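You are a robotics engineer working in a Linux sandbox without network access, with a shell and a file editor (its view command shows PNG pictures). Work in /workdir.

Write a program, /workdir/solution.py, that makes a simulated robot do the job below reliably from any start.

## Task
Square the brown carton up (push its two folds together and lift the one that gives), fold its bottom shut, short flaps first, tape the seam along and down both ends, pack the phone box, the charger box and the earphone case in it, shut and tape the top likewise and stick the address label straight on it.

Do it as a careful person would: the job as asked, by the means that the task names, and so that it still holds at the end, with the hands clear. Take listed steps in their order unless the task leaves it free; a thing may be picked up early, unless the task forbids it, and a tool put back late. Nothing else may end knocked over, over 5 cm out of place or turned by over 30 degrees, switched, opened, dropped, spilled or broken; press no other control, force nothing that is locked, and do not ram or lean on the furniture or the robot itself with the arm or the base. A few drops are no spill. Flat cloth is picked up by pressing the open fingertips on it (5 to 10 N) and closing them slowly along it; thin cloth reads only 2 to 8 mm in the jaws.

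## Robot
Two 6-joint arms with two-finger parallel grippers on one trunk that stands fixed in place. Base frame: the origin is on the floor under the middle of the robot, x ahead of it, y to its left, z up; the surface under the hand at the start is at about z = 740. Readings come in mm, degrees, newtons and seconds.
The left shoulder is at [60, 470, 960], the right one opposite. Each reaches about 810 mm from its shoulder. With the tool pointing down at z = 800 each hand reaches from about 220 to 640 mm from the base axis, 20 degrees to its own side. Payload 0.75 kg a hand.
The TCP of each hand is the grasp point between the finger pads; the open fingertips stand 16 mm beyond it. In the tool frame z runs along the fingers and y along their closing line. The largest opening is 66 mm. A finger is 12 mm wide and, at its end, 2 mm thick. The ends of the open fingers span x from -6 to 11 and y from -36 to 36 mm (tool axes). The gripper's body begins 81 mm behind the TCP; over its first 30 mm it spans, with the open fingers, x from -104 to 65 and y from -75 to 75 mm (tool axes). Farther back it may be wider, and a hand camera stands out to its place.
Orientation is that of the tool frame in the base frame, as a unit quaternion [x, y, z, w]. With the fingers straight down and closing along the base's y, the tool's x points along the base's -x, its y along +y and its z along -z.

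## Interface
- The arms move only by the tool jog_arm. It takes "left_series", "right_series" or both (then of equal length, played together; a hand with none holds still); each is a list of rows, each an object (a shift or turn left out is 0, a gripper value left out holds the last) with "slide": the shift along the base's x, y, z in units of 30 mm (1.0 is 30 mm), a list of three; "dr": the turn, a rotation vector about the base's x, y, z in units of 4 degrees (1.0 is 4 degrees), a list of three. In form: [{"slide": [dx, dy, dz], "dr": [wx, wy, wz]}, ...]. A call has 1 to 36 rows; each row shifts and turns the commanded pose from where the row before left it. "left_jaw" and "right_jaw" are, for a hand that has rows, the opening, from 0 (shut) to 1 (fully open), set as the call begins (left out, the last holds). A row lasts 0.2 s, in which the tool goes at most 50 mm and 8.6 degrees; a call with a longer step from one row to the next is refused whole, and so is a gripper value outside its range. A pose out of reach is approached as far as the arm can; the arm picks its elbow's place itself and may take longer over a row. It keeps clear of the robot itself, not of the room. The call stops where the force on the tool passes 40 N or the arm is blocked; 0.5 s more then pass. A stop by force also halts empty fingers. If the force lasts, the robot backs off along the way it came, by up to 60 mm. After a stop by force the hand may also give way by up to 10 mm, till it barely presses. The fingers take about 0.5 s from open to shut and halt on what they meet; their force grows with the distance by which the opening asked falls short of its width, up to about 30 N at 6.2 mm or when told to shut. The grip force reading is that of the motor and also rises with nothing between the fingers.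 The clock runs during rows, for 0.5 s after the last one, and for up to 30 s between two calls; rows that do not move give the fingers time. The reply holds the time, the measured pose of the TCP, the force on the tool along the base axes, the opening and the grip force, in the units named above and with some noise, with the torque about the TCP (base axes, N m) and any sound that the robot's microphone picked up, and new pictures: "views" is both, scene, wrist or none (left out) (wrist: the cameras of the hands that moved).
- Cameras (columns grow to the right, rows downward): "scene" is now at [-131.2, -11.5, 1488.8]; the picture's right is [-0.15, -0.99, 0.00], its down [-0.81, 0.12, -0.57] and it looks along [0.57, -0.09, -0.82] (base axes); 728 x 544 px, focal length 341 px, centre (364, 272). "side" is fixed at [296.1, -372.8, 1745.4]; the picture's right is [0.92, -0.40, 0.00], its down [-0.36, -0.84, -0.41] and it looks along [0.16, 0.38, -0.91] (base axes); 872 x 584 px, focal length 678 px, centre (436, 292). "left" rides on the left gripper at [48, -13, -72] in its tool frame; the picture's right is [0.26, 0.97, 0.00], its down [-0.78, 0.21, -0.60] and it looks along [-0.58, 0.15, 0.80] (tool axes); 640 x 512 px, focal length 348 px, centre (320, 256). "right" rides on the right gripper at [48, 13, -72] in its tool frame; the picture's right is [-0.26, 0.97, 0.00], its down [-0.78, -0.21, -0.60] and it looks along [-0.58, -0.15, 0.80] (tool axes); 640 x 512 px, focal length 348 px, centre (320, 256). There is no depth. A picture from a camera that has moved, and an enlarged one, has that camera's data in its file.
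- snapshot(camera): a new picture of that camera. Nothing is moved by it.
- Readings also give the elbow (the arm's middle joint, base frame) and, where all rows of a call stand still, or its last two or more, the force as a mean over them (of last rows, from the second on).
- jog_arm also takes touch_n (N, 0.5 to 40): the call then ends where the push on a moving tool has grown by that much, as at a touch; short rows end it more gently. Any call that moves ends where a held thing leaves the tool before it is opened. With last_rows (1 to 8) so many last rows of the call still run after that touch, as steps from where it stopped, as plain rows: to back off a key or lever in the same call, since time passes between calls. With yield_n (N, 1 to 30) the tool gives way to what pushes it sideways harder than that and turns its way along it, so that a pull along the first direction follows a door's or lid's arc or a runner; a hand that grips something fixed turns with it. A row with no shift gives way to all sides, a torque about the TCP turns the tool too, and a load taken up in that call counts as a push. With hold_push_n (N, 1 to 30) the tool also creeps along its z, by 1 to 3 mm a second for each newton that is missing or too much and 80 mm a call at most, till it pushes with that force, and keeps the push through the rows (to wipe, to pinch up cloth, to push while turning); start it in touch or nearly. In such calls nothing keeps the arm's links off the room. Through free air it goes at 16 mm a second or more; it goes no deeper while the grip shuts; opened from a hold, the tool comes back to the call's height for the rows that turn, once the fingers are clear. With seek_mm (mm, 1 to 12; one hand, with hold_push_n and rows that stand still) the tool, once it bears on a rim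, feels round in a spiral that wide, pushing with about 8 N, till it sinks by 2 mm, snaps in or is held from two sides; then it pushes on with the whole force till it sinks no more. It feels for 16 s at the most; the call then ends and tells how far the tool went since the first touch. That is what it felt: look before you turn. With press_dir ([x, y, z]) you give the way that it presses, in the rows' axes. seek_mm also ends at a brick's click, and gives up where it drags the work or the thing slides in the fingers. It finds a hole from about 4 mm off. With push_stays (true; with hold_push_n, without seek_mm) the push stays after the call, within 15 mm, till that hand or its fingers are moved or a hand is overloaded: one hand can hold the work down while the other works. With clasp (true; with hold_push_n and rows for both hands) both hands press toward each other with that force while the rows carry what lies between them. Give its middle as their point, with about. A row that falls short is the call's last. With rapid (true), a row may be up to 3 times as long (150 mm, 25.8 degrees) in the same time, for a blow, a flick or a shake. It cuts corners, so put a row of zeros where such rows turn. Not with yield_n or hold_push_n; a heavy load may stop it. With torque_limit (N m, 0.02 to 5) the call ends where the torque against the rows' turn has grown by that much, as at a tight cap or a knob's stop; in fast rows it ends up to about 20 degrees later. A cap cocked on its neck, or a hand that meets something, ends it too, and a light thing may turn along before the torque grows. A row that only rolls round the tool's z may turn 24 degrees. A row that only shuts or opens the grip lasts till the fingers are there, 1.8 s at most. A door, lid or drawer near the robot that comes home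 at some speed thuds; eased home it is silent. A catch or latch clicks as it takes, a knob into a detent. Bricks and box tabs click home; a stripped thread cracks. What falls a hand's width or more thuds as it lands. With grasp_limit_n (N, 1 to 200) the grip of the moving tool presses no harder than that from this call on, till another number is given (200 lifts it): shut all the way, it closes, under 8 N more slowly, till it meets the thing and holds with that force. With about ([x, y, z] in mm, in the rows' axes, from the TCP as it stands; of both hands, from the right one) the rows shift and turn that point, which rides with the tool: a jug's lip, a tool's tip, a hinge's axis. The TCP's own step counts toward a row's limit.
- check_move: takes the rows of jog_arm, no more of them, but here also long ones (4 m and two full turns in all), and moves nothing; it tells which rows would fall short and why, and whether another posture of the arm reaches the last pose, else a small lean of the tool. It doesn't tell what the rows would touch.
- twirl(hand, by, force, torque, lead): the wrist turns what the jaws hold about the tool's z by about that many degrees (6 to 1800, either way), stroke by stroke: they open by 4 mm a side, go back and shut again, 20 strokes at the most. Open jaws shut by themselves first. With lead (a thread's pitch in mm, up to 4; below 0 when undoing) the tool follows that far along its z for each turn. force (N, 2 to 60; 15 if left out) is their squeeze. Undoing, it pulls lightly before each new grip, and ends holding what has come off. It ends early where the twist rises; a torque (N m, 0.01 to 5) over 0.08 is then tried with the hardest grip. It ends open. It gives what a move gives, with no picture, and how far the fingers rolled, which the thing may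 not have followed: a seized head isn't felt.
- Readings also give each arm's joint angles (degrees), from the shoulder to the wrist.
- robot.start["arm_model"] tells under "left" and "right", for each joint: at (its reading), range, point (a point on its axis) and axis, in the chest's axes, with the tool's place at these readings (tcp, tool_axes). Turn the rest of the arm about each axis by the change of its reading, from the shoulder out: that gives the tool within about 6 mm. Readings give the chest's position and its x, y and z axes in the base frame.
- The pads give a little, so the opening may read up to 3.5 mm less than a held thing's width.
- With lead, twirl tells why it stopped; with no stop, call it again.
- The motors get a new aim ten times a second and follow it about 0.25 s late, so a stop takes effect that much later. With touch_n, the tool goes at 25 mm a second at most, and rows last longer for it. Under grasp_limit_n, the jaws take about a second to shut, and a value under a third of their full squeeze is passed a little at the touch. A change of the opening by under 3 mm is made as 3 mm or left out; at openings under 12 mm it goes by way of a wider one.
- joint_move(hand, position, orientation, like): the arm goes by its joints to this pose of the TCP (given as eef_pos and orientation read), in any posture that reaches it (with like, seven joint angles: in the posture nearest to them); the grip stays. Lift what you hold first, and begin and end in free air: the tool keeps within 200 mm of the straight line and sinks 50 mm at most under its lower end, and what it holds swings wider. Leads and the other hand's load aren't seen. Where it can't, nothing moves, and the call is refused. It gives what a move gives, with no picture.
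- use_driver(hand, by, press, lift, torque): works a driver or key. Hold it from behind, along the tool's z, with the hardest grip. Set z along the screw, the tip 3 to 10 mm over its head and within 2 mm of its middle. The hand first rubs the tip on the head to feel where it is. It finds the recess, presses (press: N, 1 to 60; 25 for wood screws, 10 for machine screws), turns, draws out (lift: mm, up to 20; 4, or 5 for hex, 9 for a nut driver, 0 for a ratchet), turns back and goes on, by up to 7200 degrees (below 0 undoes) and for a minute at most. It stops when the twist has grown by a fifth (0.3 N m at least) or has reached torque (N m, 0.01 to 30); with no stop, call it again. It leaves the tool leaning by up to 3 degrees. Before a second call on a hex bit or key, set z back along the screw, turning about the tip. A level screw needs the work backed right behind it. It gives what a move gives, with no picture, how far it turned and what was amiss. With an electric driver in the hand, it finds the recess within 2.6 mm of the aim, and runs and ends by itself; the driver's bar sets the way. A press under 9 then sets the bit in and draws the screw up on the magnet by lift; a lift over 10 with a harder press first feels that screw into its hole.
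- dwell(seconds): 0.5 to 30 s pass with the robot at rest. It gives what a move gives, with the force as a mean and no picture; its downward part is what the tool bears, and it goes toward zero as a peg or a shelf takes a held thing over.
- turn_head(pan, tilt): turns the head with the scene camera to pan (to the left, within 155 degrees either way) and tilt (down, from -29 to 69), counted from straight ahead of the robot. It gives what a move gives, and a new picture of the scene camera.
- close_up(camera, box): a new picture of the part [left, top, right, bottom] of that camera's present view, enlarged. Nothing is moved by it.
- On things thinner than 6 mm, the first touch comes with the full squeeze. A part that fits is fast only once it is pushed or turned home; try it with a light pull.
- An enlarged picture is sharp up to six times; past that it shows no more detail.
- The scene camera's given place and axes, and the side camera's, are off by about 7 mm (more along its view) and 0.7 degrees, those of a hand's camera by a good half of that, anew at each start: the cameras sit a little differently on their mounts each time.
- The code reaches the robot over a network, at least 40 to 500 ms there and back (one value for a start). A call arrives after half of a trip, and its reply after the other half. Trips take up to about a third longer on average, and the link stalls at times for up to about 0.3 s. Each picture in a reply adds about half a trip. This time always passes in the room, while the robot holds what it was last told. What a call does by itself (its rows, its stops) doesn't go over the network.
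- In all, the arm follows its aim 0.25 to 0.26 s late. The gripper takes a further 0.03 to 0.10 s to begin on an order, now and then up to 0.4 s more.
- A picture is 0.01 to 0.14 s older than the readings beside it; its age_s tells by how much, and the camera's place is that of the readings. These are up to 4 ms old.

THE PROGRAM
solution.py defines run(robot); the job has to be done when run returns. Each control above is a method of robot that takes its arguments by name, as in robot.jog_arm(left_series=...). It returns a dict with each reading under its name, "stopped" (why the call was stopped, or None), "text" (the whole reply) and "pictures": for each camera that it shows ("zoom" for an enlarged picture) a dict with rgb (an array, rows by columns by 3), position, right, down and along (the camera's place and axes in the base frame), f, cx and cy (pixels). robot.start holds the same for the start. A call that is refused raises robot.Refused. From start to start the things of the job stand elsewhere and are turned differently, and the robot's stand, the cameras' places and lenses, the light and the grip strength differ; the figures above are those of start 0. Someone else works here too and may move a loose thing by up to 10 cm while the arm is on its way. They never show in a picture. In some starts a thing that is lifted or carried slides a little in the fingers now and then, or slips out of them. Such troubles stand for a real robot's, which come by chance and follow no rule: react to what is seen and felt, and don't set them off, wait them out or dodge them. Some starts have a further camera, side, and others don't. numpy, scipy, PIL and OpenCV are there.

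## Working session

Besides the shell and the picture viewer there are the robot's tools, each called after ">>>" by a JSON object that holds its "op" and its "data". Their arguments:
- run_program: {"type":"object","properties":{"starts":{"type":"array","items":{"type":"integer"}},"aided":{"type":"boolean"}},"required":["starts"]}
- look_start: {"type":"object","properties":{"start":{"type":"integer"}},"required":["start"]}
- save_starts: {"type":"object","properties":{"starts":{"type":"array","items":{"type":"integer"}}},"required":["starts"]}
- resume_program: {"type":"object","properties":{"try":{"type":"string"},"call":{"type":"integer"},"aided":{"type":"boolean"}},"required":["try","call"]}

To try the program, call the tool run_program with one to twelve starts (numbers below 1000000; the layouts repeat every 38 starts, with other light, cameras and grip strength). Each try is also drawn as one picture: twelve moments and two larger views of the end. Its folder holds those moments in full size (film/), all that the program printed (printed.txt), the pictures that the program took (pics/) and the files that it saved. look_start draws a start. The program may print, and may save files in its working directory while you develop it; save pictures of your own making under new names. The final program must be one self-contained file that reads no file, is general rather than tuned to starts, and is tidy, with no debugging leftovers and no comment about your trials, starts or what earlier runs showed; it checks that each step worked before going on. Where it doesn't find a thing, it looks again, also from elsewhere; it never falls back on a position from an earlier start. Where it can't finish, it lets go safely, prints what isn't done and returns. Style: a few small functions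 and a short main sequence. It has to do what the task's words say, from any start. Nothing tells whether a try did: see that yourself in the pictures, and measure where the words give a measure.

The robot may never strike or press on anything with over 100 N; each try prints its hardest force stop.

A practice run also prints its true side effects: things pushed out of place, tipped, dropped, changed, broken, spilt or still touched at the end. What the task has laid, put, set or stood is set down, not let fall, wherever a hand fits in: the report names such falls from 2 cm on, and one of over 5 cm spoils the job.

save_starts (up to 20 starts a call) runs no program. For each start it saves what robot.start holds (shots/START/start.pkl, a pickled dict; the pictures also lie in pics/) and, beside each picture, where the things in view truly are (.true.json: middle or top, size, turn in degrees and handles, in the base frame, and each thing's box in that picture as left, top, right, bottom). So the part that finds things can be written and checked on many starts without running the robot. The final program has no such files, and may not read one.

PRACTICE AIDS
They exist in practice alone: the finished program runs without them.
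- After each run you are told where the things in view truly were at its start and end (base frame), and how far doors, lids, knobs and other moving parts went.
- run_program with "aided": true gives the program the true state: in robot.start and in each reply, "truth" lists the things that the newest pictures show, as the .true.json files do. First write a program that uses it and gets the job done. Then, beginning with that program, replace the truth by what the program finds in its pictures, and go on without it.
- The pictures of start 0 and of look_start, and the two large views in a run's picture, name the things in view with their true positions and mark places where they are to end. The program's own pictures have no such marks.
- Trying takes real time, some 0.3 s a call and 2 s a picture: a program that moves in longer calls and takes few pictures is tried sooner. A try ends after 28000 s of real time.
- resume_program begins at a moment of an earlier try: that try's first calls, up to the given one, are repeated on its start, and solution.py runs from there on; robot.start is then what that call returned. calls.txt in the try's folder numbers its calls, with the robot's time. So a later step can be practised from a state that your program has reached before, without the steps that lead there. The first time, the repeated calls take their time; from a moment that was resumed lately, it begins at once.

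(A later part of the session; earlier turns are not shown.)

```bash
cd /workdir && cat src/sight.py src/find.py
```

```text
# ---------------------------------------------------------------- cameras

# The right hand's camera in its tool frame, and a block round one finger.
HAND_CAMERA = Pose(vec(48, 13, -72), frame(vec(-0.58, -0.15, 0.8), x=vec(-0.26, 0.97, 0)))
FINGER = np.array([(x * way, y, z) for way in (1, -1) for x, y, z in
                   ((8, -2, 18), (8, 5, 18), (16, 14, -8), (26, 42, -45), (26, -2, -45), (26, -2, -75), (26, 42, -75))], float)
DIRECTIONS = np.arange(0, 180, 15)
# A picture with the camera that took it, the readings of the camera's arm, and the limbs of the others.
Shot = namedtuple('Shot', 'camera picture joints width limbs')


class Camera:
    """The head's camera or a hand's, and by how much it is off from where it is said to be."""

    def __init__(self, name, arm=None):
        self.name, self.arm = name, arm
        self.spread = vec(4, 4, 4, 0.4, 0.4, 0.4, 1.5, 0.5, 0.5, 3, 3, 3) if arm else vec(10, 10, 10, 0.7, 0.7, 0.7)
        self.errors = 0 * self.spread       # shift and turn on the mount, then the offsets of the arm's joints
        self.whole = None

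    def shot(self, rig, picture):
        readings = (self.arm.joints - self.arm.offsets, self.arm.width) if self.arm else (None, None)
        return Shot(self, picture, *readings, [limb for arm in rig.arms if arm is not self.arm for limb in arm.limbs()])

    def pose(self, shot, errors):
        """Where the camera truly was for a shot."""
        p, R = vec(*shot.picture['position']), frame(shot.picture['along'], x=shot.picture['right'])
        if not self.arm:
            return Pose(p + errors[:3], rotation(errors[3:]) @ R)
        read, true = self.arm.tcp(shot.joints), self.arm.tcp(shot.joints + errors[6:])
        return Pose(true.p + true.R @ (read.R.T @ (p - read.p) + errors[:3]), true.R @ rotation(errors[3:6]) @ read.R.T @ R)

    def aiming(self, place, point, roll=0.0):
        """The fingertips' pose that has this hand's camera at place, looking at point."""
        mirror = self.arm.mirror
        mount = mirror @ HAND_CAMERA.R @ np.diag([mirror[1, 1], 1, 1])
        R = frame(point - place, y=Z) @ turn(Z, roll) @ mount.T
        return Pose(place + R @ (FINGERTIPS.p - mirror @ HAND_CAMERA.p), R)


class View:
    """A picture, placed in the room."""

    def __init__(self, shot):
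        self.shot, self.rgb, self.f = shot, shot.picture['rgb'], shot.picture['f']
        self.centre = vec(shot.picture['cx'], shot.picture['cy']) - 0.5
        self.p, self.R, _ = shot.camera.pose(shot, shot.camera.errors)
        self.blurred = {}

    def pixels(self, points):
        local = (points - self.p) @ self.R
        return local[..., :2] / np.maximum(local[..., 2:], 1) * self.f + self.centre

    def rays(self, pixels):
        """Unit directions, in the camera's axes, through these pixels."""
        rays = np.c_[(pixels - self.centre) / self.f, np.ones(len(pixels))]
        return rays / np.linalg.norm(rays, axis=1, keepdims=True)

    @cached_property
    def free(self):
        """Where the robot is not in the picture."""
        free, arm = np.ones(self.rgb.shape[:2], np.uint8), self.shot.camera.arm
        hulls = [(middles + compass(10)[:, None] @ frame(middles[0] - self.p, x=self.R[:, 0]).T * radii[:, None]).reshape(-1, 3)
                 for middles, radii in self.shot.limbs]
        for side in (1, -1) if arm else ():
            p, R, _ = arm.tcp(self.shot.joints + arm.offsets)
            hulls.append(p + ((FINGER + Y * self.shot.width / 2) * (1, side, 1)) @ R.T)
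        for corners in hulls:
            if ((corners - self.p) @ self.R[:, 2]).mean() > 0:
                cv2.fillConvexPoly(free, cv2.convexHull(np.int32(np.clip(self.pixels(corners), -2e4, 2e4))), 0)
        return free

    @cached_property
    def features(self):
        """Rays through marked spots, and what these spots look like."""
        grey = np.log(cv2.cvtColor(self.rgb, cv2.COLOR_RGB2GRAY) + np.float32(12))
        even = np.uint8(np.clip(128 + 110 * (grey - cv2.GaussianBlur(grey, (0, 0), 25)), 0, 255))
        spots, looks = cv2.SIFT_create(1200, contrastThreshold=0.02, enable_precise_upscale=True,
                                       ).detectAndCompute(even, cv2.erode(self.free, np.ones((9, 9))))
        if len(spots) < 10:
            return np.zeros((0, 3)), np.zeros((0, 128))
        return self.rays(np.array([spot.pt for spot in spots])), np.sqrt(looks / looks.sum(1, keepdims=True))

    @cached_property
    def ridges(self):
        """For each of the directions, how clearly an edge runs that way through each pixel: from 0 to 1."""
        image = cv2.GaussianBlur(np.float32(self.rgb), (0, 0), 0.9)
        dx, dy = cv2.Sobel(image, -1, 1, 0), cv2.Sobel(image, -1, 0, 1)
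        slopes = (cv2.filter2D(dy * cos(angle) - dx * sin(angle), -1, streak(angle, 5)) for angle in DIRECTIONS)
        strengths = np.array([cv2.transform(slope * slope, np.ones((1, 3))) for slope in slopes])
        usual = np.exp(cv2.GaussianBlur(np.log(strengths.mean(0) + 4), (0, 0), 14))
        crests = [strength >= cv2.dilate(strength, np.uint8(streak(angle + 90, 1) > 0.1)) for strength, angle in zip(strengths, DIRECTIONS)]
        return (crests & (strengths > 0.6 * strengths.max(0))) * self.free * strengths / (strengths + 7 * usual)

    def nearness(self, reach):
        """The ridges, spread over about this many pixels, less what is found by chance."""
        reach = max(1, round(reach))
        if reach not in self.blurred:
            disc = cv2.getStructuringElement(cv2.MORPH_ELLIPSE, (reach // 2 * 2 + 1,) * 2)
            maps = [cv2.GaussianBlur(cv2.dilate(cv2.blur(ridge, (3, 3)) * 3 if reach > 2 else ridge, disc), (0, 0), reach / 2.5) for ridge in self.ridges]
            self.blurred[reach] = np.pad([near - cv2.blur(near, (8 * reach + 1,) * 2) for near in maps], ((0, 0), (1, 1), (1, 1))).astype(np.float16)
        return self.blurred[reach]

    def trace(self, points, ways):
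        """The pixels of points on edges, and the unit directions in which these edges run there."""
        pixels = self.pixels(points)
        ways = self.pixels(points + ways) - pixels
        return pixels, ways / (np.linalg.norm(ways, axis=-1, keepdims=True) + 1e-9)

    def sample(self, maps, pixels, ways):
        """The values of a padded stack of maps, one for each direction."""
        which = np.rint(np.arctan2(ways[..., 1], ways[..., 0]) / math.pi * len(DIRECTIONS)).astype(int) % len(DIRECTIONS)
        column, row = (np.clip(pixels[..., i] + 1.5, 0, maps.shape[2 - i] - 1).astype(int) for i in (0, 1))
        return maps[which, row, column].astype(np.float32)

    def shows(self, points):
        pixels = np.rint(np.clip(self.pixels(points), -1, self.rgb.shape[1::-1])).astype(int) + 1
        return np.pad(self.free, 1)[pixels[..., 1], pixels[..., 0]] > 0


def streak(angle, reach):
    """A kernel that averages along a line."""
    x, y = np.meshgrid(*[np.arange(-reach, reach + 1)] * 2)
    kernel = np.maximum(0, 1 - np.abs(y * cos(angle) - x * sin(angle))) * (np.hypot(x, y) < reach + 0.5)
    return np.float32(kernel / kernel.sum())


def look(rig, camera):
    """All that a camera sees."""
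    camera.whole = camera.shot(rig, rig.call('snapshot', camera=camera.name)['pictures'][camera.name])
    return View(camera.whole)


def look_at(rig, camera, point, radius):
    """What a camera sees within about this radius of a point, enlarged."""
    whole = View(camera.whole) if camera.whole and not camera.arm else look(rig, camera)
    size = vec(*whole.rgb.shape[1::-1])
    half = np.clip(radius * whole.f / norm(point - whole.p) / size[0], 1 / 12, 1 / 2) * size
    if half[0] > 0.4 * size[0] and camera.arm:
        return whole
    middle = np.clip(whole.pixels(point), half, size - half)
    box = [int(round(value)) for value in (*(middle - half), *(middle + half))]
    return View(camera.shot(rig, rig.call('close_up', camera=camera.name, box=box)['pictures']['zoom']))


# ---------------------------------------------------------------- calibration

def matches(a, b):
    """Pairs of rays with which two views see the same spots."""
    (rays_a, looks_a), (rays_b, looks_b) = a.features, b.features
    if not len(rays_a) or not len(rays_b) or norm(a.p - b.p) < 20:
        return np.zeros((0, 6))
    alike = looks_a @ looks_b.T
    partner, (second, best) = alike.argmax(1), np.partition(alike, -2, axis=1)[:, -2:].T
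    sure = (alike.argmax(0)[partner] == np.arange(len(partner))) & (1 - best < 0.64 * (1 - second))
    pairs = np.c_[rays_a[sure], rays_b[partner[sure]]]
    pairs = pairs[np.abs(miss(b.p - a.p, pairs[:, :3] @ a.R.T, pairs[:, 3:] @ b.R.T)) < 12]
    if len(pairs) < 14:
        return pairs[:0]
    agree = cv2.findEssentialMat(pairs[:, :2] / pairs[:, 2:3], pairs[:, 3:5] / pairs[:, 5:], np.eye(3), cv2.RANSAC, 0.999, 0.003)[1]
    agree = np.zeros(len(pairs), bool) if agree is None else agree.ravel() > 0
    return pairs[agree] if agree.sum() > max(12, 0.4 * len(pairs)) else pairs[:0]


def miss(baseline, rays_a, rays_b):
    """By how many degrees pairs of rays from two places fail to meet."""
    scale = np.sqrt((np.cross(baseline, rays_a) ** 2 + np.cross(baseline, rays_b) ** 2).sum(-1) + 1e-6)
    return np.degrees((baseline * np.cross(rays_a, rays_b)).sum(-1) / scale)


def fit(residuals, start, spread, scales):
    """Robust least squares, less tolerant with each scale, for values that lie within about spread of start.

    Gives the values, and how uncertain they still are.
    """
    values = start
    for scale in scales:
        now = residuals(values)
        slopes = np.array([residuals(values + step) - now for step in np.diag(spread * 1e-3)]) * 1e3
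        weighted = slopes / (1 + (now / scale) ** 2) ** 2 / scale ** 2
        covariance = np.linalg.inv(weighted @ slopes.T + np.eye(len(start)))
        values = values - spread * (covariance @ (weighted @ now + (values - start) / spread))
    return values, spread * np.sqrt(np.diag(covariance))


def fit_cameras(cameras, views):
    """Finds the errors of cameras and joints that make the views agree; tells how uncertain the wrists still are, in degrees."""
    found = [(i, j, matches(views[i], views[j])[:120]) for i, j in combinations(range(len(views)), 2)]
    first, second = np.repeat([(i, j) for i, j, _ in found], [len(pairs) for _, _, pairs in found], axis=0).T
    pairs = np.vstack([pairs for _, _, pairs in found])
    spread = np.concatenate([camera.spread for camera in cameras])

    def errors_in(values):
        return dict(zip(cameras, np.split(values, np.cumsum([len(camera.spread) for camera in cameras]))))

    def misses(values):
        errors = errors_in(values)
        poses = [view.shot.camera.pose(view.shot, errors[view.shot.camera]) for view in views]
        p, R = np.array([pose.p for pose in poses]), np.array([pose.R for pose in poses])
        return miss(p[second] - p[first], np.einsum('nij,nj->ni', R[first], pairs[:, :3]), np.einsum('nij,nj->ni', R[second], pairs[:, 3:]))

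    values, doubt = fit(misses, 0 * spread, spread, (5, 4, 2, 1, 0.5, 0.3, 0.2, 0.15, 0.15))
    for camera, errors in errors_in(values).items():
        camera.errors = errors
        if camera.arm:
            camera.arm.set_offsets(errors[6:])
    return max(doubts[9:11].max() for camera, doubts in errors_in(doubt).items() if camera.arm)


def calibration_poses(arm):
    """Varied poses, high over the table, from which a hand's camera sees the printed things at the back."""
    draw = np.random.default_rng(0).uniform
    while True:
        place = vec(draw(250, 520), 140 * arm.side - 110 + draw(-190, 190), draw(940, 1120))
        point = vec(draw(520, 700), 110 * arm.side - 70 + draw(-200, 200), 800)
        pose = arm.camera.aiming(place, point, draw(-150, 150))
        q = arm.posture(pose)
        if (q is not None and q[2] > 55 and q[4] > 22 and np.abs(q[[3, 5]]).max() < 135 and pose.p[0] < 520
                and arm.clearance(pose, [Thing(TABLE * Z, X, (2000, 2000, 100))], 66) > 45):
            yield pose


def calibrate(rig):
    """Learns from pictures how far the joints' readings and the cameras' places are off."""
    rig.retire()
    rig.head.whole = rig.head.shot(rig, rig.call('turn_head', pan=-11, tilt=52)['pictures']['scene'])
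    views = [look_at(rig, rig.head, point, 290) for point in (vec(680, -260, 830), vec(640, 200, 810), vec(420, 60, TABLE))]
    poses = {arm: calibration_poses(arm) for arm in rig.arms}
    for count in (10, 8):
        for arm in rig.arms:
            for pose in sorted(islice(poses[arm], count), key=lambda pose: arm.solve(pose)[5]):
                rig.swing({arm: pose})
                views.append(look(rig, arm.camera))
            rig.retire(arm)
        doubt = fit_cameras([rig.head, rig.left.camera, rig.right.camera], views)
        if doubt < 0.15:
            return
    raise Trouble('the cameras show too little to calibrate the arms')


def views_of(rig, point, radius):
    """Ever more views of a place: the head's, the head's with the hands out of the way, then the hands' own, too."""
    yield [look_at(rig, rig.head, point, radius)]
    rig.retire()
    views = [look_at(rig, rig.head, point, radius)]
    yield views
    for arm in sorted(rig.arms, key=lambda arm: -arm.side * point[1]):
        place = point + arm.homeward(point) * max(170, norm(arm.mirror @ SHOULDER - point) - 470)
        rig.swing({arm: arm.camera.aiming(at_height(place, 1120), point)}, jaws={arm: 66})
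        views = views + [look(rig, arm.camera)]
        rig.retire(arm)
        yield views
# ---------------------------------------------------------------- finding things by their edges

# Points on the edges of something, the ways these edges run, and the blocks (middle, axes, half sizes) that can hide them.
# A model makes such a shape from some values, the first of them x, y and yaw, and from the place of the eye.
Shape = namedtuple('Shape', 'points ways blocks')
# A model's values, and how well its edges then agree with the pictures.
Match = namedtuple('Match', 'values score')


@cache
def block_edges(size, spacing):
    points, ways = [], []
    for axis, length in enumerate(size):
        count = round(length / spacing)
        for corner in {(a * size[axis - 2] / 2, b * size[axis - 1] / 2) for a in (-1, 1) for b in (-1, 1)}:
            points += [np.roll((length * ((i + 0.5) / count - 0.5), *corner), axis) for i in range(count)]
            ways += count * [np.eye(3)[axis]]
    return np.array(points), np.array(ways)


def block(middle, size, axes=np.eye(3), spacing=8):
    points, ways = block_edges(size, spacing)
    return Shape(middle + points @ axes.T, ways @ axes.T, [(middle, axes, np.divide(size, 2))])


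def ring(middle, radius, count):
    return Shape(middle + compass(count) * radius, np.cross(Z, compass(count)), [])


def pebble(middle, size, eye):
    """The outline of a block with well rounded edges."""
    reach = compass(90) @ frame(middle - eye, x=vec(1, 0.1, 0)).T * np.divide(size, 2)
    rim = np.cbrt(reach) / (np.abs(reach) ** (4 / 3)).sum(1, keepdims=True) ** 0.25 * np.divide(size, 2)
    run = np.cumsum(np.linalg.norm(rim - np.roll(rim, 1, axis=0), axis=1))
    points = np.array([np.interp(np.linspace(0, run[-1], 41), run, column, period=run[-1]) for column in rim.T]).T
    return Shape(middle + (points[1:] + points[:-1]) / 2, np.diff(points, axis=0), [])


def joined(*shapes):
    return Shape(np.vstack([shape.points for shape in shapes]), np.vstack([shape.ways for shape in shapes]),
                 [solid for shape in shapes for solid in shape.blocks])


def placed(shape, p, R):
    return Shape(p + shape.points @ R.T, shape.ways @ R.T, [(p + R @ middle, R @ axes, half) for middle, axes, half in shape.blocks])


def on_table(make):
    """The model of a thing that stands on the table; make gives its shape from the eye's place and the further values."""
    def model(values, eye):
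        p, R = vec(*values[:2], TABLE), turn(Z, values[2])
        return placed(make((eye - p) @ R, *values[3:]), p, R)
    return model


def in_sight(view, shape):
    """Which points of a shape none of its own blocks hides."""
    clear = np.ones(len(shape.points), bool)
    for middle, axes, half in shape.blocks:
        starts, ends = (shape.points - middle) @ axes, (view.p - middle) @ axes
        crossings = (np.multiply.outer((-1, 1), np.maximum(half - 0.3, 0))[:, None] - starts) / (ends - starts + 1e-9)
        enter, leave = crossings.min(0).max(1), crossings.max(0).min(1)
        clear &= (leave <= np.maximum(enter, 0)) | (enter > 1)
    return np.flatnonzero(clear)


def agreement(views, model, values, tolerance, shifts=ZERO[None], most=1000):
    """How well the edges of a model, moved by each of the shifts, lie on those in the views."""
    total, count = 0.0, 0
    for view in views:
        shape = model(values, view.p)
        chosen = in_sight(view, shape)
        chosen = chosen[::1 + len(chosen) // most]
        near = view.nearness(tolerance * view.f / 100 / math.ceil(norm(shape.points.mean(0) - view.p) / 100))
        points = shape.points[chosen] + shifts[:, None]
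        total += view.sample(near, *view.trace(points, shape.ways[chosen])).sum(1)
        count += 0.3 * len(chosen) + 0.7 * view.shows(points).sum(1)
    return total / count


def scan(views, model, guess, reach, swing, step, keep=1):
    """The best few places, within reach in x and y and swing in yaw of a guess, on a grid with this step in mm."""
    shifts = np.array([(x, y, 0) for x in steps(reach[0], step) for y in steps(reach[1], step)])
    radius = np.linalg.norm(model(guess, views[0].p).points[:, :2] - guess[:2], axis=1).max()
    moves = [np.pad(vec(0, 0, yaw), (0, len(guess) - 3)) for yaw in steps(swing, math.degrees(1.3 * step / radius))]
    scores = np.array([agreement(views, model, guess + move, step, shifts, 100 if len(shifts) > 200 else 300) for move in moves])
    best = []
    for _ in range(keep):
        i, j = np.unravel_index(scores.argmax(), scores.shape)
        best.append(guess + moves[i] + np.pad(shifts[j], (0, len(guess) - 3)))
        scores[max(0, i - 2):i + 3, np.linalg.norm(shifts - shifts[j], axis=1) < 2.5 * step] = -1
    return best


def tune(views, model, values, index, reach, step=4):
    """The values with one of them changed, within reach, to what suits the views best."""
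    options = [values + change * (np.arange(len(values)) == index) for change in steps(reach, step)]
    return max(options, key=lambda option: agreement(views, model, option, 4)[0] - 1e-4 * abs(option - values)[index])


def steps(reach, step):
    return np.linspace(-reach, reach, 2 * math.ceil(reach / step) + 1)


def refine(views, model, values, spread, reaches=(4, 2.5, 1.5)):
    """Draws the edges of a model onto the nearest clear ones, within these reaches in mm."""
    for reach in reaches:
        pulls = []
        for view in views:
            shape = model(values, view.p)
            chosen = in_sight(view, shape)
            scale = view.f / norm(shape.points.mean(0) - view.p)
            pixels, ways = view.trace(shape.points[chosen], shape.ways[chosen])
            normals, offsets = ways[:, ::-1] * (-1, 1), steps(max(2, 1.5 * reach * scale), 0.5)
            clarity = view.sample(view.nearness(1), pixels + normals * offsets[:, None, None], ways)
            nearest = (clarity * np.exp(-(offsets[:, None] / offsets[-1]) ** 2)).argmax(0)
            weights = np.maximum(clarity[nearest, np.arange(len(chosen))], 0) * min(1, 1 / scale)
            pulls.append((view, chosen, pixels + normals * offsets[nearest, None], normals * weights[:, None]))

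        def residuals(values):
            return np.concatenate([((view.pixels(model(values, view.p).points[chosen]) - goals) * normals).sum(1)
                                   for view, chosen, goals, normals in pulls])

        values = fit(residuals, values, spread, (reach / 2, reach / 4))[0]
    return Match(values, np.mean([agreement(views, model, values, tolerance) for tolerance in (2, 5)]))


def locate(views, model, guesses, reach, swing, step=6, keep=2, spread=vec(10, 10, 5)):
    """The best match of a model within reach and swing of some guesses."""
    found = [values for guess in guesses for values in scan(views, model, guess, reach, swing, step, keep)]
    found = [scan(views, model, values, (step, step), min(swing, 5), 3)[0] for values in found]
    return max((refine(views, model, values, spread) for values in found), key=lambda match: match.score)


def plan_of(view, tint, x, y, height=0.0):
    """A weighted sum of log red, green and blue, on a level grid."""
    points = np.dstack(np.meshgrid(x, y, [TABLE + height], indexing='ij'))
    shade = np.log(view.rgb + np.float32(12)) @ np.float32(tint)
    return cv2.remap(shade, np.float32(view.pixels(points)), None, cv2.INTER_LINEAR, None, cv2.BORDER_REPLICATE)


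def patches(view, kind, middle, reach, keep=3):
    """The places within reach of a middle where something of this kind stands out most by its colour."""
    x, y = (middle[i] + steps(reach[i] + 60, 4) for i in (0, 1))
    plan = plan_of(view, kind.tint, x, y, kind.height)
    contrast = cv2.GaussianBlur(plan, (0, 0), kind.radius / 8) - cv2.GaussianBlur(plan, (0, 0), kind.radius / 3)
    i, j = np.nonzero(np.pad((contrast >= cv2.dilate(contrast, np.ones((15, 15))))[8:-8, 8:-8], 8))
    return np.c_[x[i], y[j]][np.argsort(-contrast[i, j])[:keep]]


def search(views, kind, guess, reach, swing):
    """The best match of a kind of thing, among the places that its colour or its rough outline point to."""
    guesses = [vec(*place, guess[2]) for place in patches(views[0], kind, guess, reach)]
    guesses += [vec(*values[:2], guess[2]) for values in scan(views, kind.model, guess, reach, swing, 8, 3)]
    return locate(views, kind.model, guesses, (45, 45), swing, 5)


# ---------------------------------------------------------------- what the things look like

LONG, SHORT, WALL, FLAP, CARD = 220.0, 150.0, 96.0, 76.0, 3.3      # inner sizes of the carton, and its thickness
SIZES = {'phone box': (140, 58, 34), 'charger box': (75, 50, 34), 'earphone case': (58, 46, 24), 'label': (114, 76, 75)}
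# The gun's frame: the origin in the roller, x from the handle to the roller, y to the blade's side.
GUN_HANDLE, GUN_HUB, GUN_HEIGHT = vec(-235, 32.6, 0), vec(-105.2, 59.7, 0), 29.0
UPRIGHT, SHUT = (0, 0, 0, 0), (90, 90, 90, 90)


def tube(skew, upper=UPRIGHT, lower=UPRIGHT):
    """The carton about its middle, skew degrees off square, with its flaps folded in by these angles from side x on."""
    a, b, parts = X * LONG / 2, level(90 + skew) * SHORT / 2, []
    for side, (middle, half) in enumerate(((a, b), (b, -a), (-a, -b), (-b, a))):
        along, outward, length, hinge = unit(half), cross(unit(half), Z), (SHORT, LONG)[side % 2], WALL / 2 - (3.7, 0)[side % 2]
        middle = middle + outward * CARD / 2
        parts.append(block(middle, (length, CARD, 2 * hinge), np.c_[along, outward, Z], 10))
        for up, angle in ((Z, upper[side]), (-Z, lower[side])):
            way = up * cos(angle) - outward * sin(angle)
            parts.append(block(middle + up * hinge + way * FLAP / 2, (length - 5, CARD, FLAP), np.c_[along, cross(way, along), way], 10))
    return joined(*parts)


@lru_cache
def lying_tube(opening):
    """The carton on a long wall, its left fold toward x, with the middle of that wall where it is when the carton is flat."""
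    return placed(tube(90 - opening), vec(SHORT / 2 * (1 - cos(opening)), 0, CARD + SHORT / 2 * sin(opening)), np.c_[X, Z, -Y])


GUN = joined(ring(GUN_HUB + 24 * Z, 54, 48), ring(GUN_HUB + 24 * Z, 38, 36), ring(GUN_HUB + 28 * Z, 14, 12), ring(26 * Z, 12, 16),
             block(GUN_HANDLE + 5 * X, (125, 22, 26), spacing=6))
# A model, and the thing's most telling patch: weights of log red, green and blue that mark it, its height and its radius.
Kind = namedtuple('Kind', 'model tint height radius')
KINDS = {
    'phone box': Kind(on_table(lambda eye: block(17 * Z, SIZES['phone box'], spacing=6)), (-0.2, 0.4, 0.6), 28, 45),
    'charger box': Kind(on_table(lambda eye: block(17 * Z, SIZES['charger box'], spacing=4)), (1, -0.5, -0.3), 12, 28),
    'earphone case': Kind(on_table(lambda eye: pebble(12 * Z, (59, 46.5, 26), eye)), (-0.7, 1, -0.3), 14, 24),
    'label': Kind(on_table(lambda eye: block(75 * Z, (114, 76, 0), spacing=5)), (0.3, 0.3, 0.4), 75, 38),
    'tape gun': Kind(on_table(lambda eye: placed(GUN, GUN_HEIGHT * Z - GUN_HUB, np.eye(3))), (-1, 0, 1), 54, 30),
}
LYING = on_table(lambda eye, opening=2: lying_tube(opening))
BOTTOM_UP = on_table(lambda eye, skew, *flaps: placed(tube(skew, flaps), Z * (FLAP + WALL / 2), np.eye(3)))
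TOP_UP = on_table(lambda eye, skew, *flaps: placed(tube(skew, flaps, SHUT), Z * (CARD / 2 + WALL / 2), np.eye(3)))


def bare_wood(view):
    """The x at which the table begins, and the y at which the mat does."""
    x, y = np.arange(200, 400, 4), np.arange(130, 330, 4)
    edge = x[np.diff(np.percentile(plan_of(view, (1, 0, -1), x, np.arange(-400, 150, 8)), 35, axis=1)).argmax()] + 14
    return edge, y[np.diff(np.median(plan_of(view, (-1, 0, 1), edge + np.arange(20, 260, 6), y), axis=0)).argmax()] + 2
```

```bash
cd /workdir && sed -n 20,112p src/core.py && cat src/scene.py src/square.py
```

```text
# ---------------------------------------------------------------- geometry

# A place, an orientation, and the force that the hand is to exert there.
Pose = namedtuple('Pose', 'p R force', defaults=(ZERO,))
# A block on the table: the middle of its base, the way of its length, and its length, width and height.
Thing = namedtuple('Thing', 'centre along size')


def vec(*values):
    return np.array(values, float)


def norm(v):
    return math.hypot(*v)


def cross(a, b):
    return vec(a[1] * b[2] - a[2] * b[1], a[2] * b[0] - a[0] * b[2], a[0] * b[1] - a[1] * b[0])


def unit(v):
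    return np.asarray(v, float) / norm(v)


def sin(degrees):
    return math.sin(math.radians(degrees))


def cos(degrees):
    return math.cos(math.radians(degrees))


def wrap(degrees, period=360):
    return (degrees + period / 2) % period - period / 2


def level(yaw):
    """The horizontal direction with this yaw."""
    return vec(cos(yaw), sin(yaw), 0)


def compass(count):
    """Horizontal directions all round."""
    angles = (np.arange(count) + 0.5) * 2 * math.pi / count
    return np.c_[np.cos(angles), np.sin(angles), 0 * angles]


def yaw_of(v):
    return math.degrees(math.atan2(v[1], v[0]))


def at_height(p, z):
    return vec(p[0], p[1], z)


def rotation(degrees):
    return cv2.Rodrigues(np.radians(degrees))[0]


def turn(axis, degrees):
    return rotation(unit(axis) * degrees)


def turn_between(a, b):
    """Rotation vector in degrees that takes orientation a to b."""
    return np.degrees(Rotation.from_matrix(b @ a.T).as_rotvec())


def frame(z, x=None, y=None):
    """The orientation with this z axis whose x or y axis is nearest to the one given."""
    z = unit(z)
    x = unit(cross(cross(z, x) if y is None else y, z))
    return np.c_[x, cross(z, x), z]


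def blend(a, b, s):
    return Pose(a.p + s * (b.p - a.p), rotation(turn_between(a.R, b.R) * s) @ a.R, a.force + s * (b.force - a.force))


def shifted(pose, shift, force=ZERO):
    return Pose(pose.p + shift, pose.R, force)


def distances(points, thing):
    """How far points are from a thing."""
    local = (points - thing.centre) @ np.c_[thing.along, cross(Z, thing.along), Z]
    beyond = np.c_[np.abs(local[:, :2]) - np.divide(thing.size[:2], 2), local[:, 2] - thing.size[2]]
    return np.linalg.norm(np.maximum(beyond, 0), axis=1) + np.minimum(beyond.max(1), 0)


# ---------------------------------------------------------------- arms

SHOULDER = vec(60, -470, 960)       # of the right arm; the left one is its mirror image
# ---------------------------------------------------------------- where things are

# A standing carton: the middle of its upper rim, at the height of the long flaps' hinges, the way of its seam,
# how far it is off square, and how far its upper flaps are folded in, from the side that the seam points to on.
Box = namedtuple('Box', 'top along skew flaps', defaults=(0.0, UPRIGHT))
SURE = {'phone box': 0.33, 'charger box': 0.33, 'earphone case': 0.28, 'label': 0.33, 'tape gun': 0.33, 'carton': 0.22}


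class Scene:
    """Where the things of the job were last seen."""

    def __init__(self):
        self.edge = self.mat = self.carton = self.box = self.gun = self.label = None
        self.goods = {}

    @property
    def feeder(self):
        return [self.label, Thing(self.label.centre + 26 * self.label.along, self.label.along, (120, 122, 75))] if self.label else []

    def obstacles(self):
        gun = self.gun and Thing(at_height(self.gun.p + self.gun.R @ vec(-141, 51, 0), TABLE), self.gun.R[:, 0], (307, 125, 58))
        return [thing for thing in (self.carton, gun, *self.feeder, *self.goods.values()) if thing]

    def note(self, name, values):
        centre, along = vec(*values[:2], TABLE), level(values[2])
        if name == 'tape gun':
            self.gun = Pose(centre + GUN_HEIGHT * Z - turn(Z, values[2]) @ GUN_HUB, turn(Z, values[2]))
        elif name == 'label':
            self.label = Thing(centre, along, SIZES[name])
        else:
            self.goods[name] = Thing(centre, along, SIZES[name])

    def note_box(self, box):
        rise, spread = FLAP * cos(min(map(abs, box.flaps))), -FLAP * sin(min(0, *box.flaps))
        self.box, self.carton = box, Thing(at_height(box.top, TABLE), box.along, (LONG + 8, SHORT + 8 + 2 * spread, box.top[2] - TABLE + rise + 2))


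def make_sure(rig, name, point, radius, match_in):
    """Looks, if need be again and from elsewhere, till the views give a good match; gives its values."""
    for views in views_of(rig, point, radius):
        match = match_in(views)
        if match.score > SURE[name]:
            return match.values
    raise Trouble(f'the {name} is nowhere to be seen')


def find(rig, name, near=None):
    """Finds a good, the label or the tape gun: near a place, or wherever such a thing may lie."""
    middle, reach, swing = {'label': ((610, 110), (170, 200), 50), 'tape gun': ((520, -500), (170, 170), 50)}.get(name, ((450, 10), (220, 290), 90))
    if near is not None:
        middle, reach = near[:2], (125, 125)
    rig.scene.note(name, make_sure(rig, name, vec(*middle, TABLE + 30), max(reach) + 110,
                                   lambda views: search(views, KINDS[name], vec(*middle, 0), reach, swing)))


def confirm(rig, arm, name, centre, along):
    """Looks from a hand at a thing that it is about to take; tells whether it is still there, and notes just where."""
    views = [look(rig, arm.camera)]
    match = locate(views, KINDS[name].model, [vec(*centre[:2], yaw_of(along))], (10, 10), 8, 4, 1)
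    if match.score > 0.7 * SURE[name]:
        rig.scene.note(name, match.values)
    return match.score > 0.7 * SURE[name]


def find_flat(rig):
    values = make_sure(rig, 'carton', vec(430, -170, TABLE), 400, lambda views: locate(views, LYING, [vec(420, -180, 90)], (190, 210), 110, 10, 5))
    rig.scene.carton = Thing(vec(*values[:2], TABLE), level(values[2]), (LONG + SHORT, WALL + 2 * FLAP, 12))
    return rig.scene.carton


def find_tube(rig, flat):
    """The lying carton after it was squeezed: the middle of its lower wall, the way to its left fold, and how far it is open."""
    def match_in(views):
        guesses = [vec(*flat.centre[:2], yaw_of(flat.along), opening) for opening in (2, 30, 55, 70, 80, 90, 100)]
        return locate(views, LYING, guesses, (45, 70), 16, 8, 1, vec(10, 10, 5, 8))

    x, y, yaw, opening = make_sure(rig, 'carton', flat.centre + 60 * Z, 290, match_in)
    base = vec(x, y, TABLE) + level(yaw) * SHORT / 2
    rig.scene.carton = Thing(base, level(yaw), (LONG + 8, WALL + 2 * FLAP, SHORT * sin(opening) + 8))
    return base, level(yaw), opening


def match_box(views, box, reach, swing):
    model = BOTTOM_UP if box.top[2] > TABLE + WALL + FLAP / 2 else TOP_UP
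    spread = vec(10, 10, 5, 5, 8, 8, 8, 8)
    values = locate(views, model, [vec(*box.top[:2], yaw_of(box.along), box.skew, *box.flaps)], (reach, reach), swing, 7, 2, spread).values
    for index, change in ((3, 12), (4, 32), (5, 32), (6, 32), (7, 32)):
        values = tune(views, model, values, index, change)
    return refine(views, model, values, spread)


def box_from(values, box):
    return Box(at_height(values, box.top[2]), level(values[2]), values[3], tuple(values[4:]))


def find_box(rig, box, reach=28, swing=12):
    """Finds the standing carton, which is about as given."""
    values = make_sure(rig, 'carton', box.top - 20 * Z, 190 + reach, lambda views: match_box(views, box, reach, swing))
    rig.scene.note_box(box_from(values, box))
    return rig.scene.box


def survey(rig):
    rig.retire()
    rig.scene.edge, rig.scene.mat = bare_wood(look(rig, rig.head))
    for name in KINDS:
        find(rig, name)
    find_flat(rig)
# ---------------------------------------------------------------- squaring up

SEAM = level(137)                                                  # how the seam runs while the carton is worked on


def work_spot(scene, span=655):
    """Where the carton stands, this far from the left shoulder, while its flaps are folded."""
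    x = max(372, scene.edge + 85)
    return vec(x, -SHOULDER[1] - math.sqrt(span ** 2 - (x - SHOULDER[0]) ** 2), TABLE)


def packing_spot(scene):
    return work_spot(scene, 638)


def flat_goal(scene):
    """Where the flat carton is squared up: on the table, and with room for a hand between it and the tape gun."""
    return vec(max(375, scene.edge + 70), max(-190, (scene.gun.p + scene.gun.R @ GUN_HANDLE)[1] + 340), TABLE)


def ramp(x, *points):
    """Piecewise linear in x, through points given as x, y, x, y, ..."""
    return float(np.interp(x, points[::2], points[1::2]))


def in_step(moments):
    """A list of {arm: pose} as {arm: list of poses}."""
    return {arm: [moment[arm] for moment in moments] for arm in moments[0]}


def drag_points(rig, stops):
    """For each hand, its poses on a point of the flat carton that it reaches at all stops; None if there is none."""
    options = {arm: [] for arm in rig.arms}
    for arm in rig.arms:
        for length in np.linspace(-160, 160, 9):
            for width in np.linspace(-100, 100, 5):
                points = [centre + along * length + cross(along, Z) * width + 12 * Z for centre, along in stops]
                home = arm.homeward(points[0])
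                poses = [Pose(p, leaning(home, 35 if arm is rig.left else 22, x=home)) for p in points]
                if all(pose.p[0] > 290 and arm.reaches(pose) for pose in poses):
                    options[arm].append(poses)

    def merit(pair):
        left, right = (np.array([pose.p for pose in poses]) for poses in pair)
        off_middle = norm(at_height((left[0] + right[0]) / 2 - stops[0][0], 0))
        return min(norm(left[0] - right[0]), 300) - off_middle if np.all((left - right)[:, 1] > 170) else -math.inf

    best = max(((a, b) for a in options[rig.left] for b in options[rig.right]), key=merit, default=None)
    return dict(zip(rig.arms, best)) if best and merit(best) > 0 else None


def drag_flat(rig, centre, along, goal):
    """Slides the flat carton, under both hands' fingertips, toward lying across the table at goal."""
    swing = wrap(90 - yaw_of(along))
    for part in (1, 0.7, 0.5, 0.3, 0.15):
        paths = drag_points(rig, [(centre + (goal - centre) * s, turn(Z, swing * s) @ along) for s in np.linspace(0, part, 6)])
        if paths:
            break
    else:
        raise Trouble('the flat carton is out of reach')
    rig.swing({arm: shifted(path[0], 110 * Z) for arm, path in paths.items()}, jaws={rig.left: 0, rig.right: 0})
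    rig.move({arm: shifted(path[0], 12 * Z) for arm, path in paths.items()})
    rig.move({arm: shifted(path[0], ZERO, -5 * Z) for arm, path in paths.items()}, speed=8)
    rig.move({arm: [shifted(b, ZERO, 1.6 * (b.p - a.p) / max(norm(b.p - a.p), 4) - 5 * Z) for a, b in zip(path, path[1:])]
              for arm, path in paths.items()}, speed=12)
    rig.move({arm: [path[-1], shifted(path[-1], 110 * Z)] for arm, path in paths.items()})


def at_folds(rig, corner, along, angle=0.0, tilt=0.0, force=0.0, out=0.0, up=0.0):
    """Both hands at the folds of the tube that is open by angle and stands on its lower corner, tilted."""
    left = corner + LONG * (along * cos(tilt) + Z * sin(tilt))
    right = corner + SHORT * (Z * sin(angle - tilt) - along * cos(angle - tilt))
    push = force * unit(left - right)
    lean_left, lean_right = ramp(left[2] - TABLE, 5, 29, 45, 48), ramp(angle, 7, 28, 40, 40)
    return {rig.left: Pose(left + along * out + Z * up, leaning(along, lean_left, x=cross(Z, along)), -push * min(1, tilt / 4)),
            rig.right: Pose(right - along * (out + 5) + Z * (up + 3), leaning(-along, lean_right, x=-along), push)}


def squeeze_open(rig, centre, along, hover=0.5):
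    """Pushes the folds together, lifting the right one, until the tube is bent well past square."""
    left, right = rig.arms
    corner = centre - along * (LONG - SHORT) / 2
    rig.swing(at_folds(rig, corner, along, out=13, up=90), jaws={left: 0, right: 30})
    rig.reach(at_folds(rig, corner, along, out=13, up=40))
    rig.move(at_folds(rig, corner, along, out=13, up=9), speed=15)
    rig.feel({left: -Z, right: -Z})
    start = Pose(right.pose.p + hover * Z, right.target.R)
    rig.move({right: [start, shifted(start, along * ((left.pose.p - start.p) @ along - LONG - SHORT + 8))]}, speed=6)
    rig.move({right: Pose(right.pose.p, start.R, 10 * along)}, speed=4)
    errors = {arm: arm.pose.p - pose.p for arm, pose in at_folds(rig, corner, along).items()}
    closed = norm(left.pose.p - right.pose.p)

    def hands(*state, **offsets):
        return {arm: shifted(pose, errors[arm], pose.force) for arm, pose in at_folds(rig, corner, along, *state, **offsets).items()}

    for angle, force in ((3, 13), (7, 14), (7, 26), (15, 15)):
        rig.move({right: hands(angle, 0, force)[right]}, speed=5)
    rig.move(in_step([hands(a, ramp(a, 15, 0, 125, 35), ramp(a, 30, 11, 60, 5)) for a in (22, 30, 50, 70, 90, 110, 128)]), speed=8)
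    rig.wait(30)
    rig.move(in_step([hands(120, 22, 2), hands(108, 11), hands(92, 4), hands(85, 2, out=5)]), speed=8)
    rig.move(hands(90, out=40, up=40), speed=12)
    rig.move({arm: shifted(arm.target, vec(0, 50 * arm.side, 150)) for arm in rig.arms})
    rig.retire()


def stand_on_top_flaps(rig, base, along, spot):
    """Takes the lying tube, whose lower wall has its middle at base, by its upper bottom flap and stands it bottom up."""
    hand, away = rig.right, cross(along, Z)
    pinch = base - away * (WALL / 2 + FLAP - 34) + Z * (SHORT + 1.5 * CARD)
    height = WALL + 2 * FLAP - 34

    def pitched(degrees):
        return frame(away * cos(degrees) - Z * sin(degrees), x=-along)

    R = pitched(28)
    before = Pose(pinch - 75 * R[:, 2], R)
    rig.swing({hand: shifted(before, 60 * Z)}, jaws={hand: 66})
    rig.reach({hand: before})
    rig.move({hand: Pose(pinch - 8 * Z, R)}, speed=15)
    rig.move({hand: Pose(pinch + 8 * Z, R)}, jaws={hand: 0}, speed=4, rest=2)
    hanging = at_height(spot + 20 * X, TABLE + height + 30)
    rig.move({hand: [Pose(pinch + (hanging - pinch) * s + Z * 50 * sin(180 * s), pitched(28 + 62 * s))
                     for s in np.linspace(0.1, 1, 10)]}, speed=15)
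    start, swing = hanging - away * SHORT / 2, wrap(yaw_of(-SEAM) - yaw_of(along))
    path = [Pose(start + (at_height(spot, start[2]) - start) * s + turn(Z, swing * s) @ away * (SHORT + CARD) / 2,
                 turn(Z, swing * s) @ pitched(90)) for s in np.linspace(0.1, 1, 10)]
    rig.reach({hand: path})
    rig.move({hand: shifted(path[-1], -32 * Z, -Z)}, speed=6)
    rig.grip(hand, 40)
    rig.move({hand: shifted(path[-1], 60 * Z)}, speed=15)
    return Box(at_height(spot, TABLE + FLAP + WALL), SEAM)


def line_flat_up(rig):
    """Brings the flat carton to where it is squared up."""
    goal = flat_goal(rig.scene)
    for _ in range(7):
        flat = rig.scene.carton
        if norm(flat.centre - goal) < 14 and abs(wrap(yaw_of(flat.along) - 90)) < 5:
            return
        drag_flat(rig, flat.centre, flat.along, goal)
        rig.retire()
        find_flat(rig)
    raise Trouble('the flat carton does not slide')


def square_up(rig):
    for _ in range(4):
        line_flat_up(rig)
        flat = rig.scene.carton
        squeeze_open(rig, flat.centre, flat.along)
        base, along, opening = find_tube(rig, flat)
        if opening > 75:
            break
        find_flat(rig)
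    else:
        raise Trouble('the carton does not open')
    box = stand_on_top_flaps(rig, base, along, work_spot(rig.scene))
    rig.scene.note_box(box)
    rig.retire()
    find_box(rig, box, 60, 25)
```

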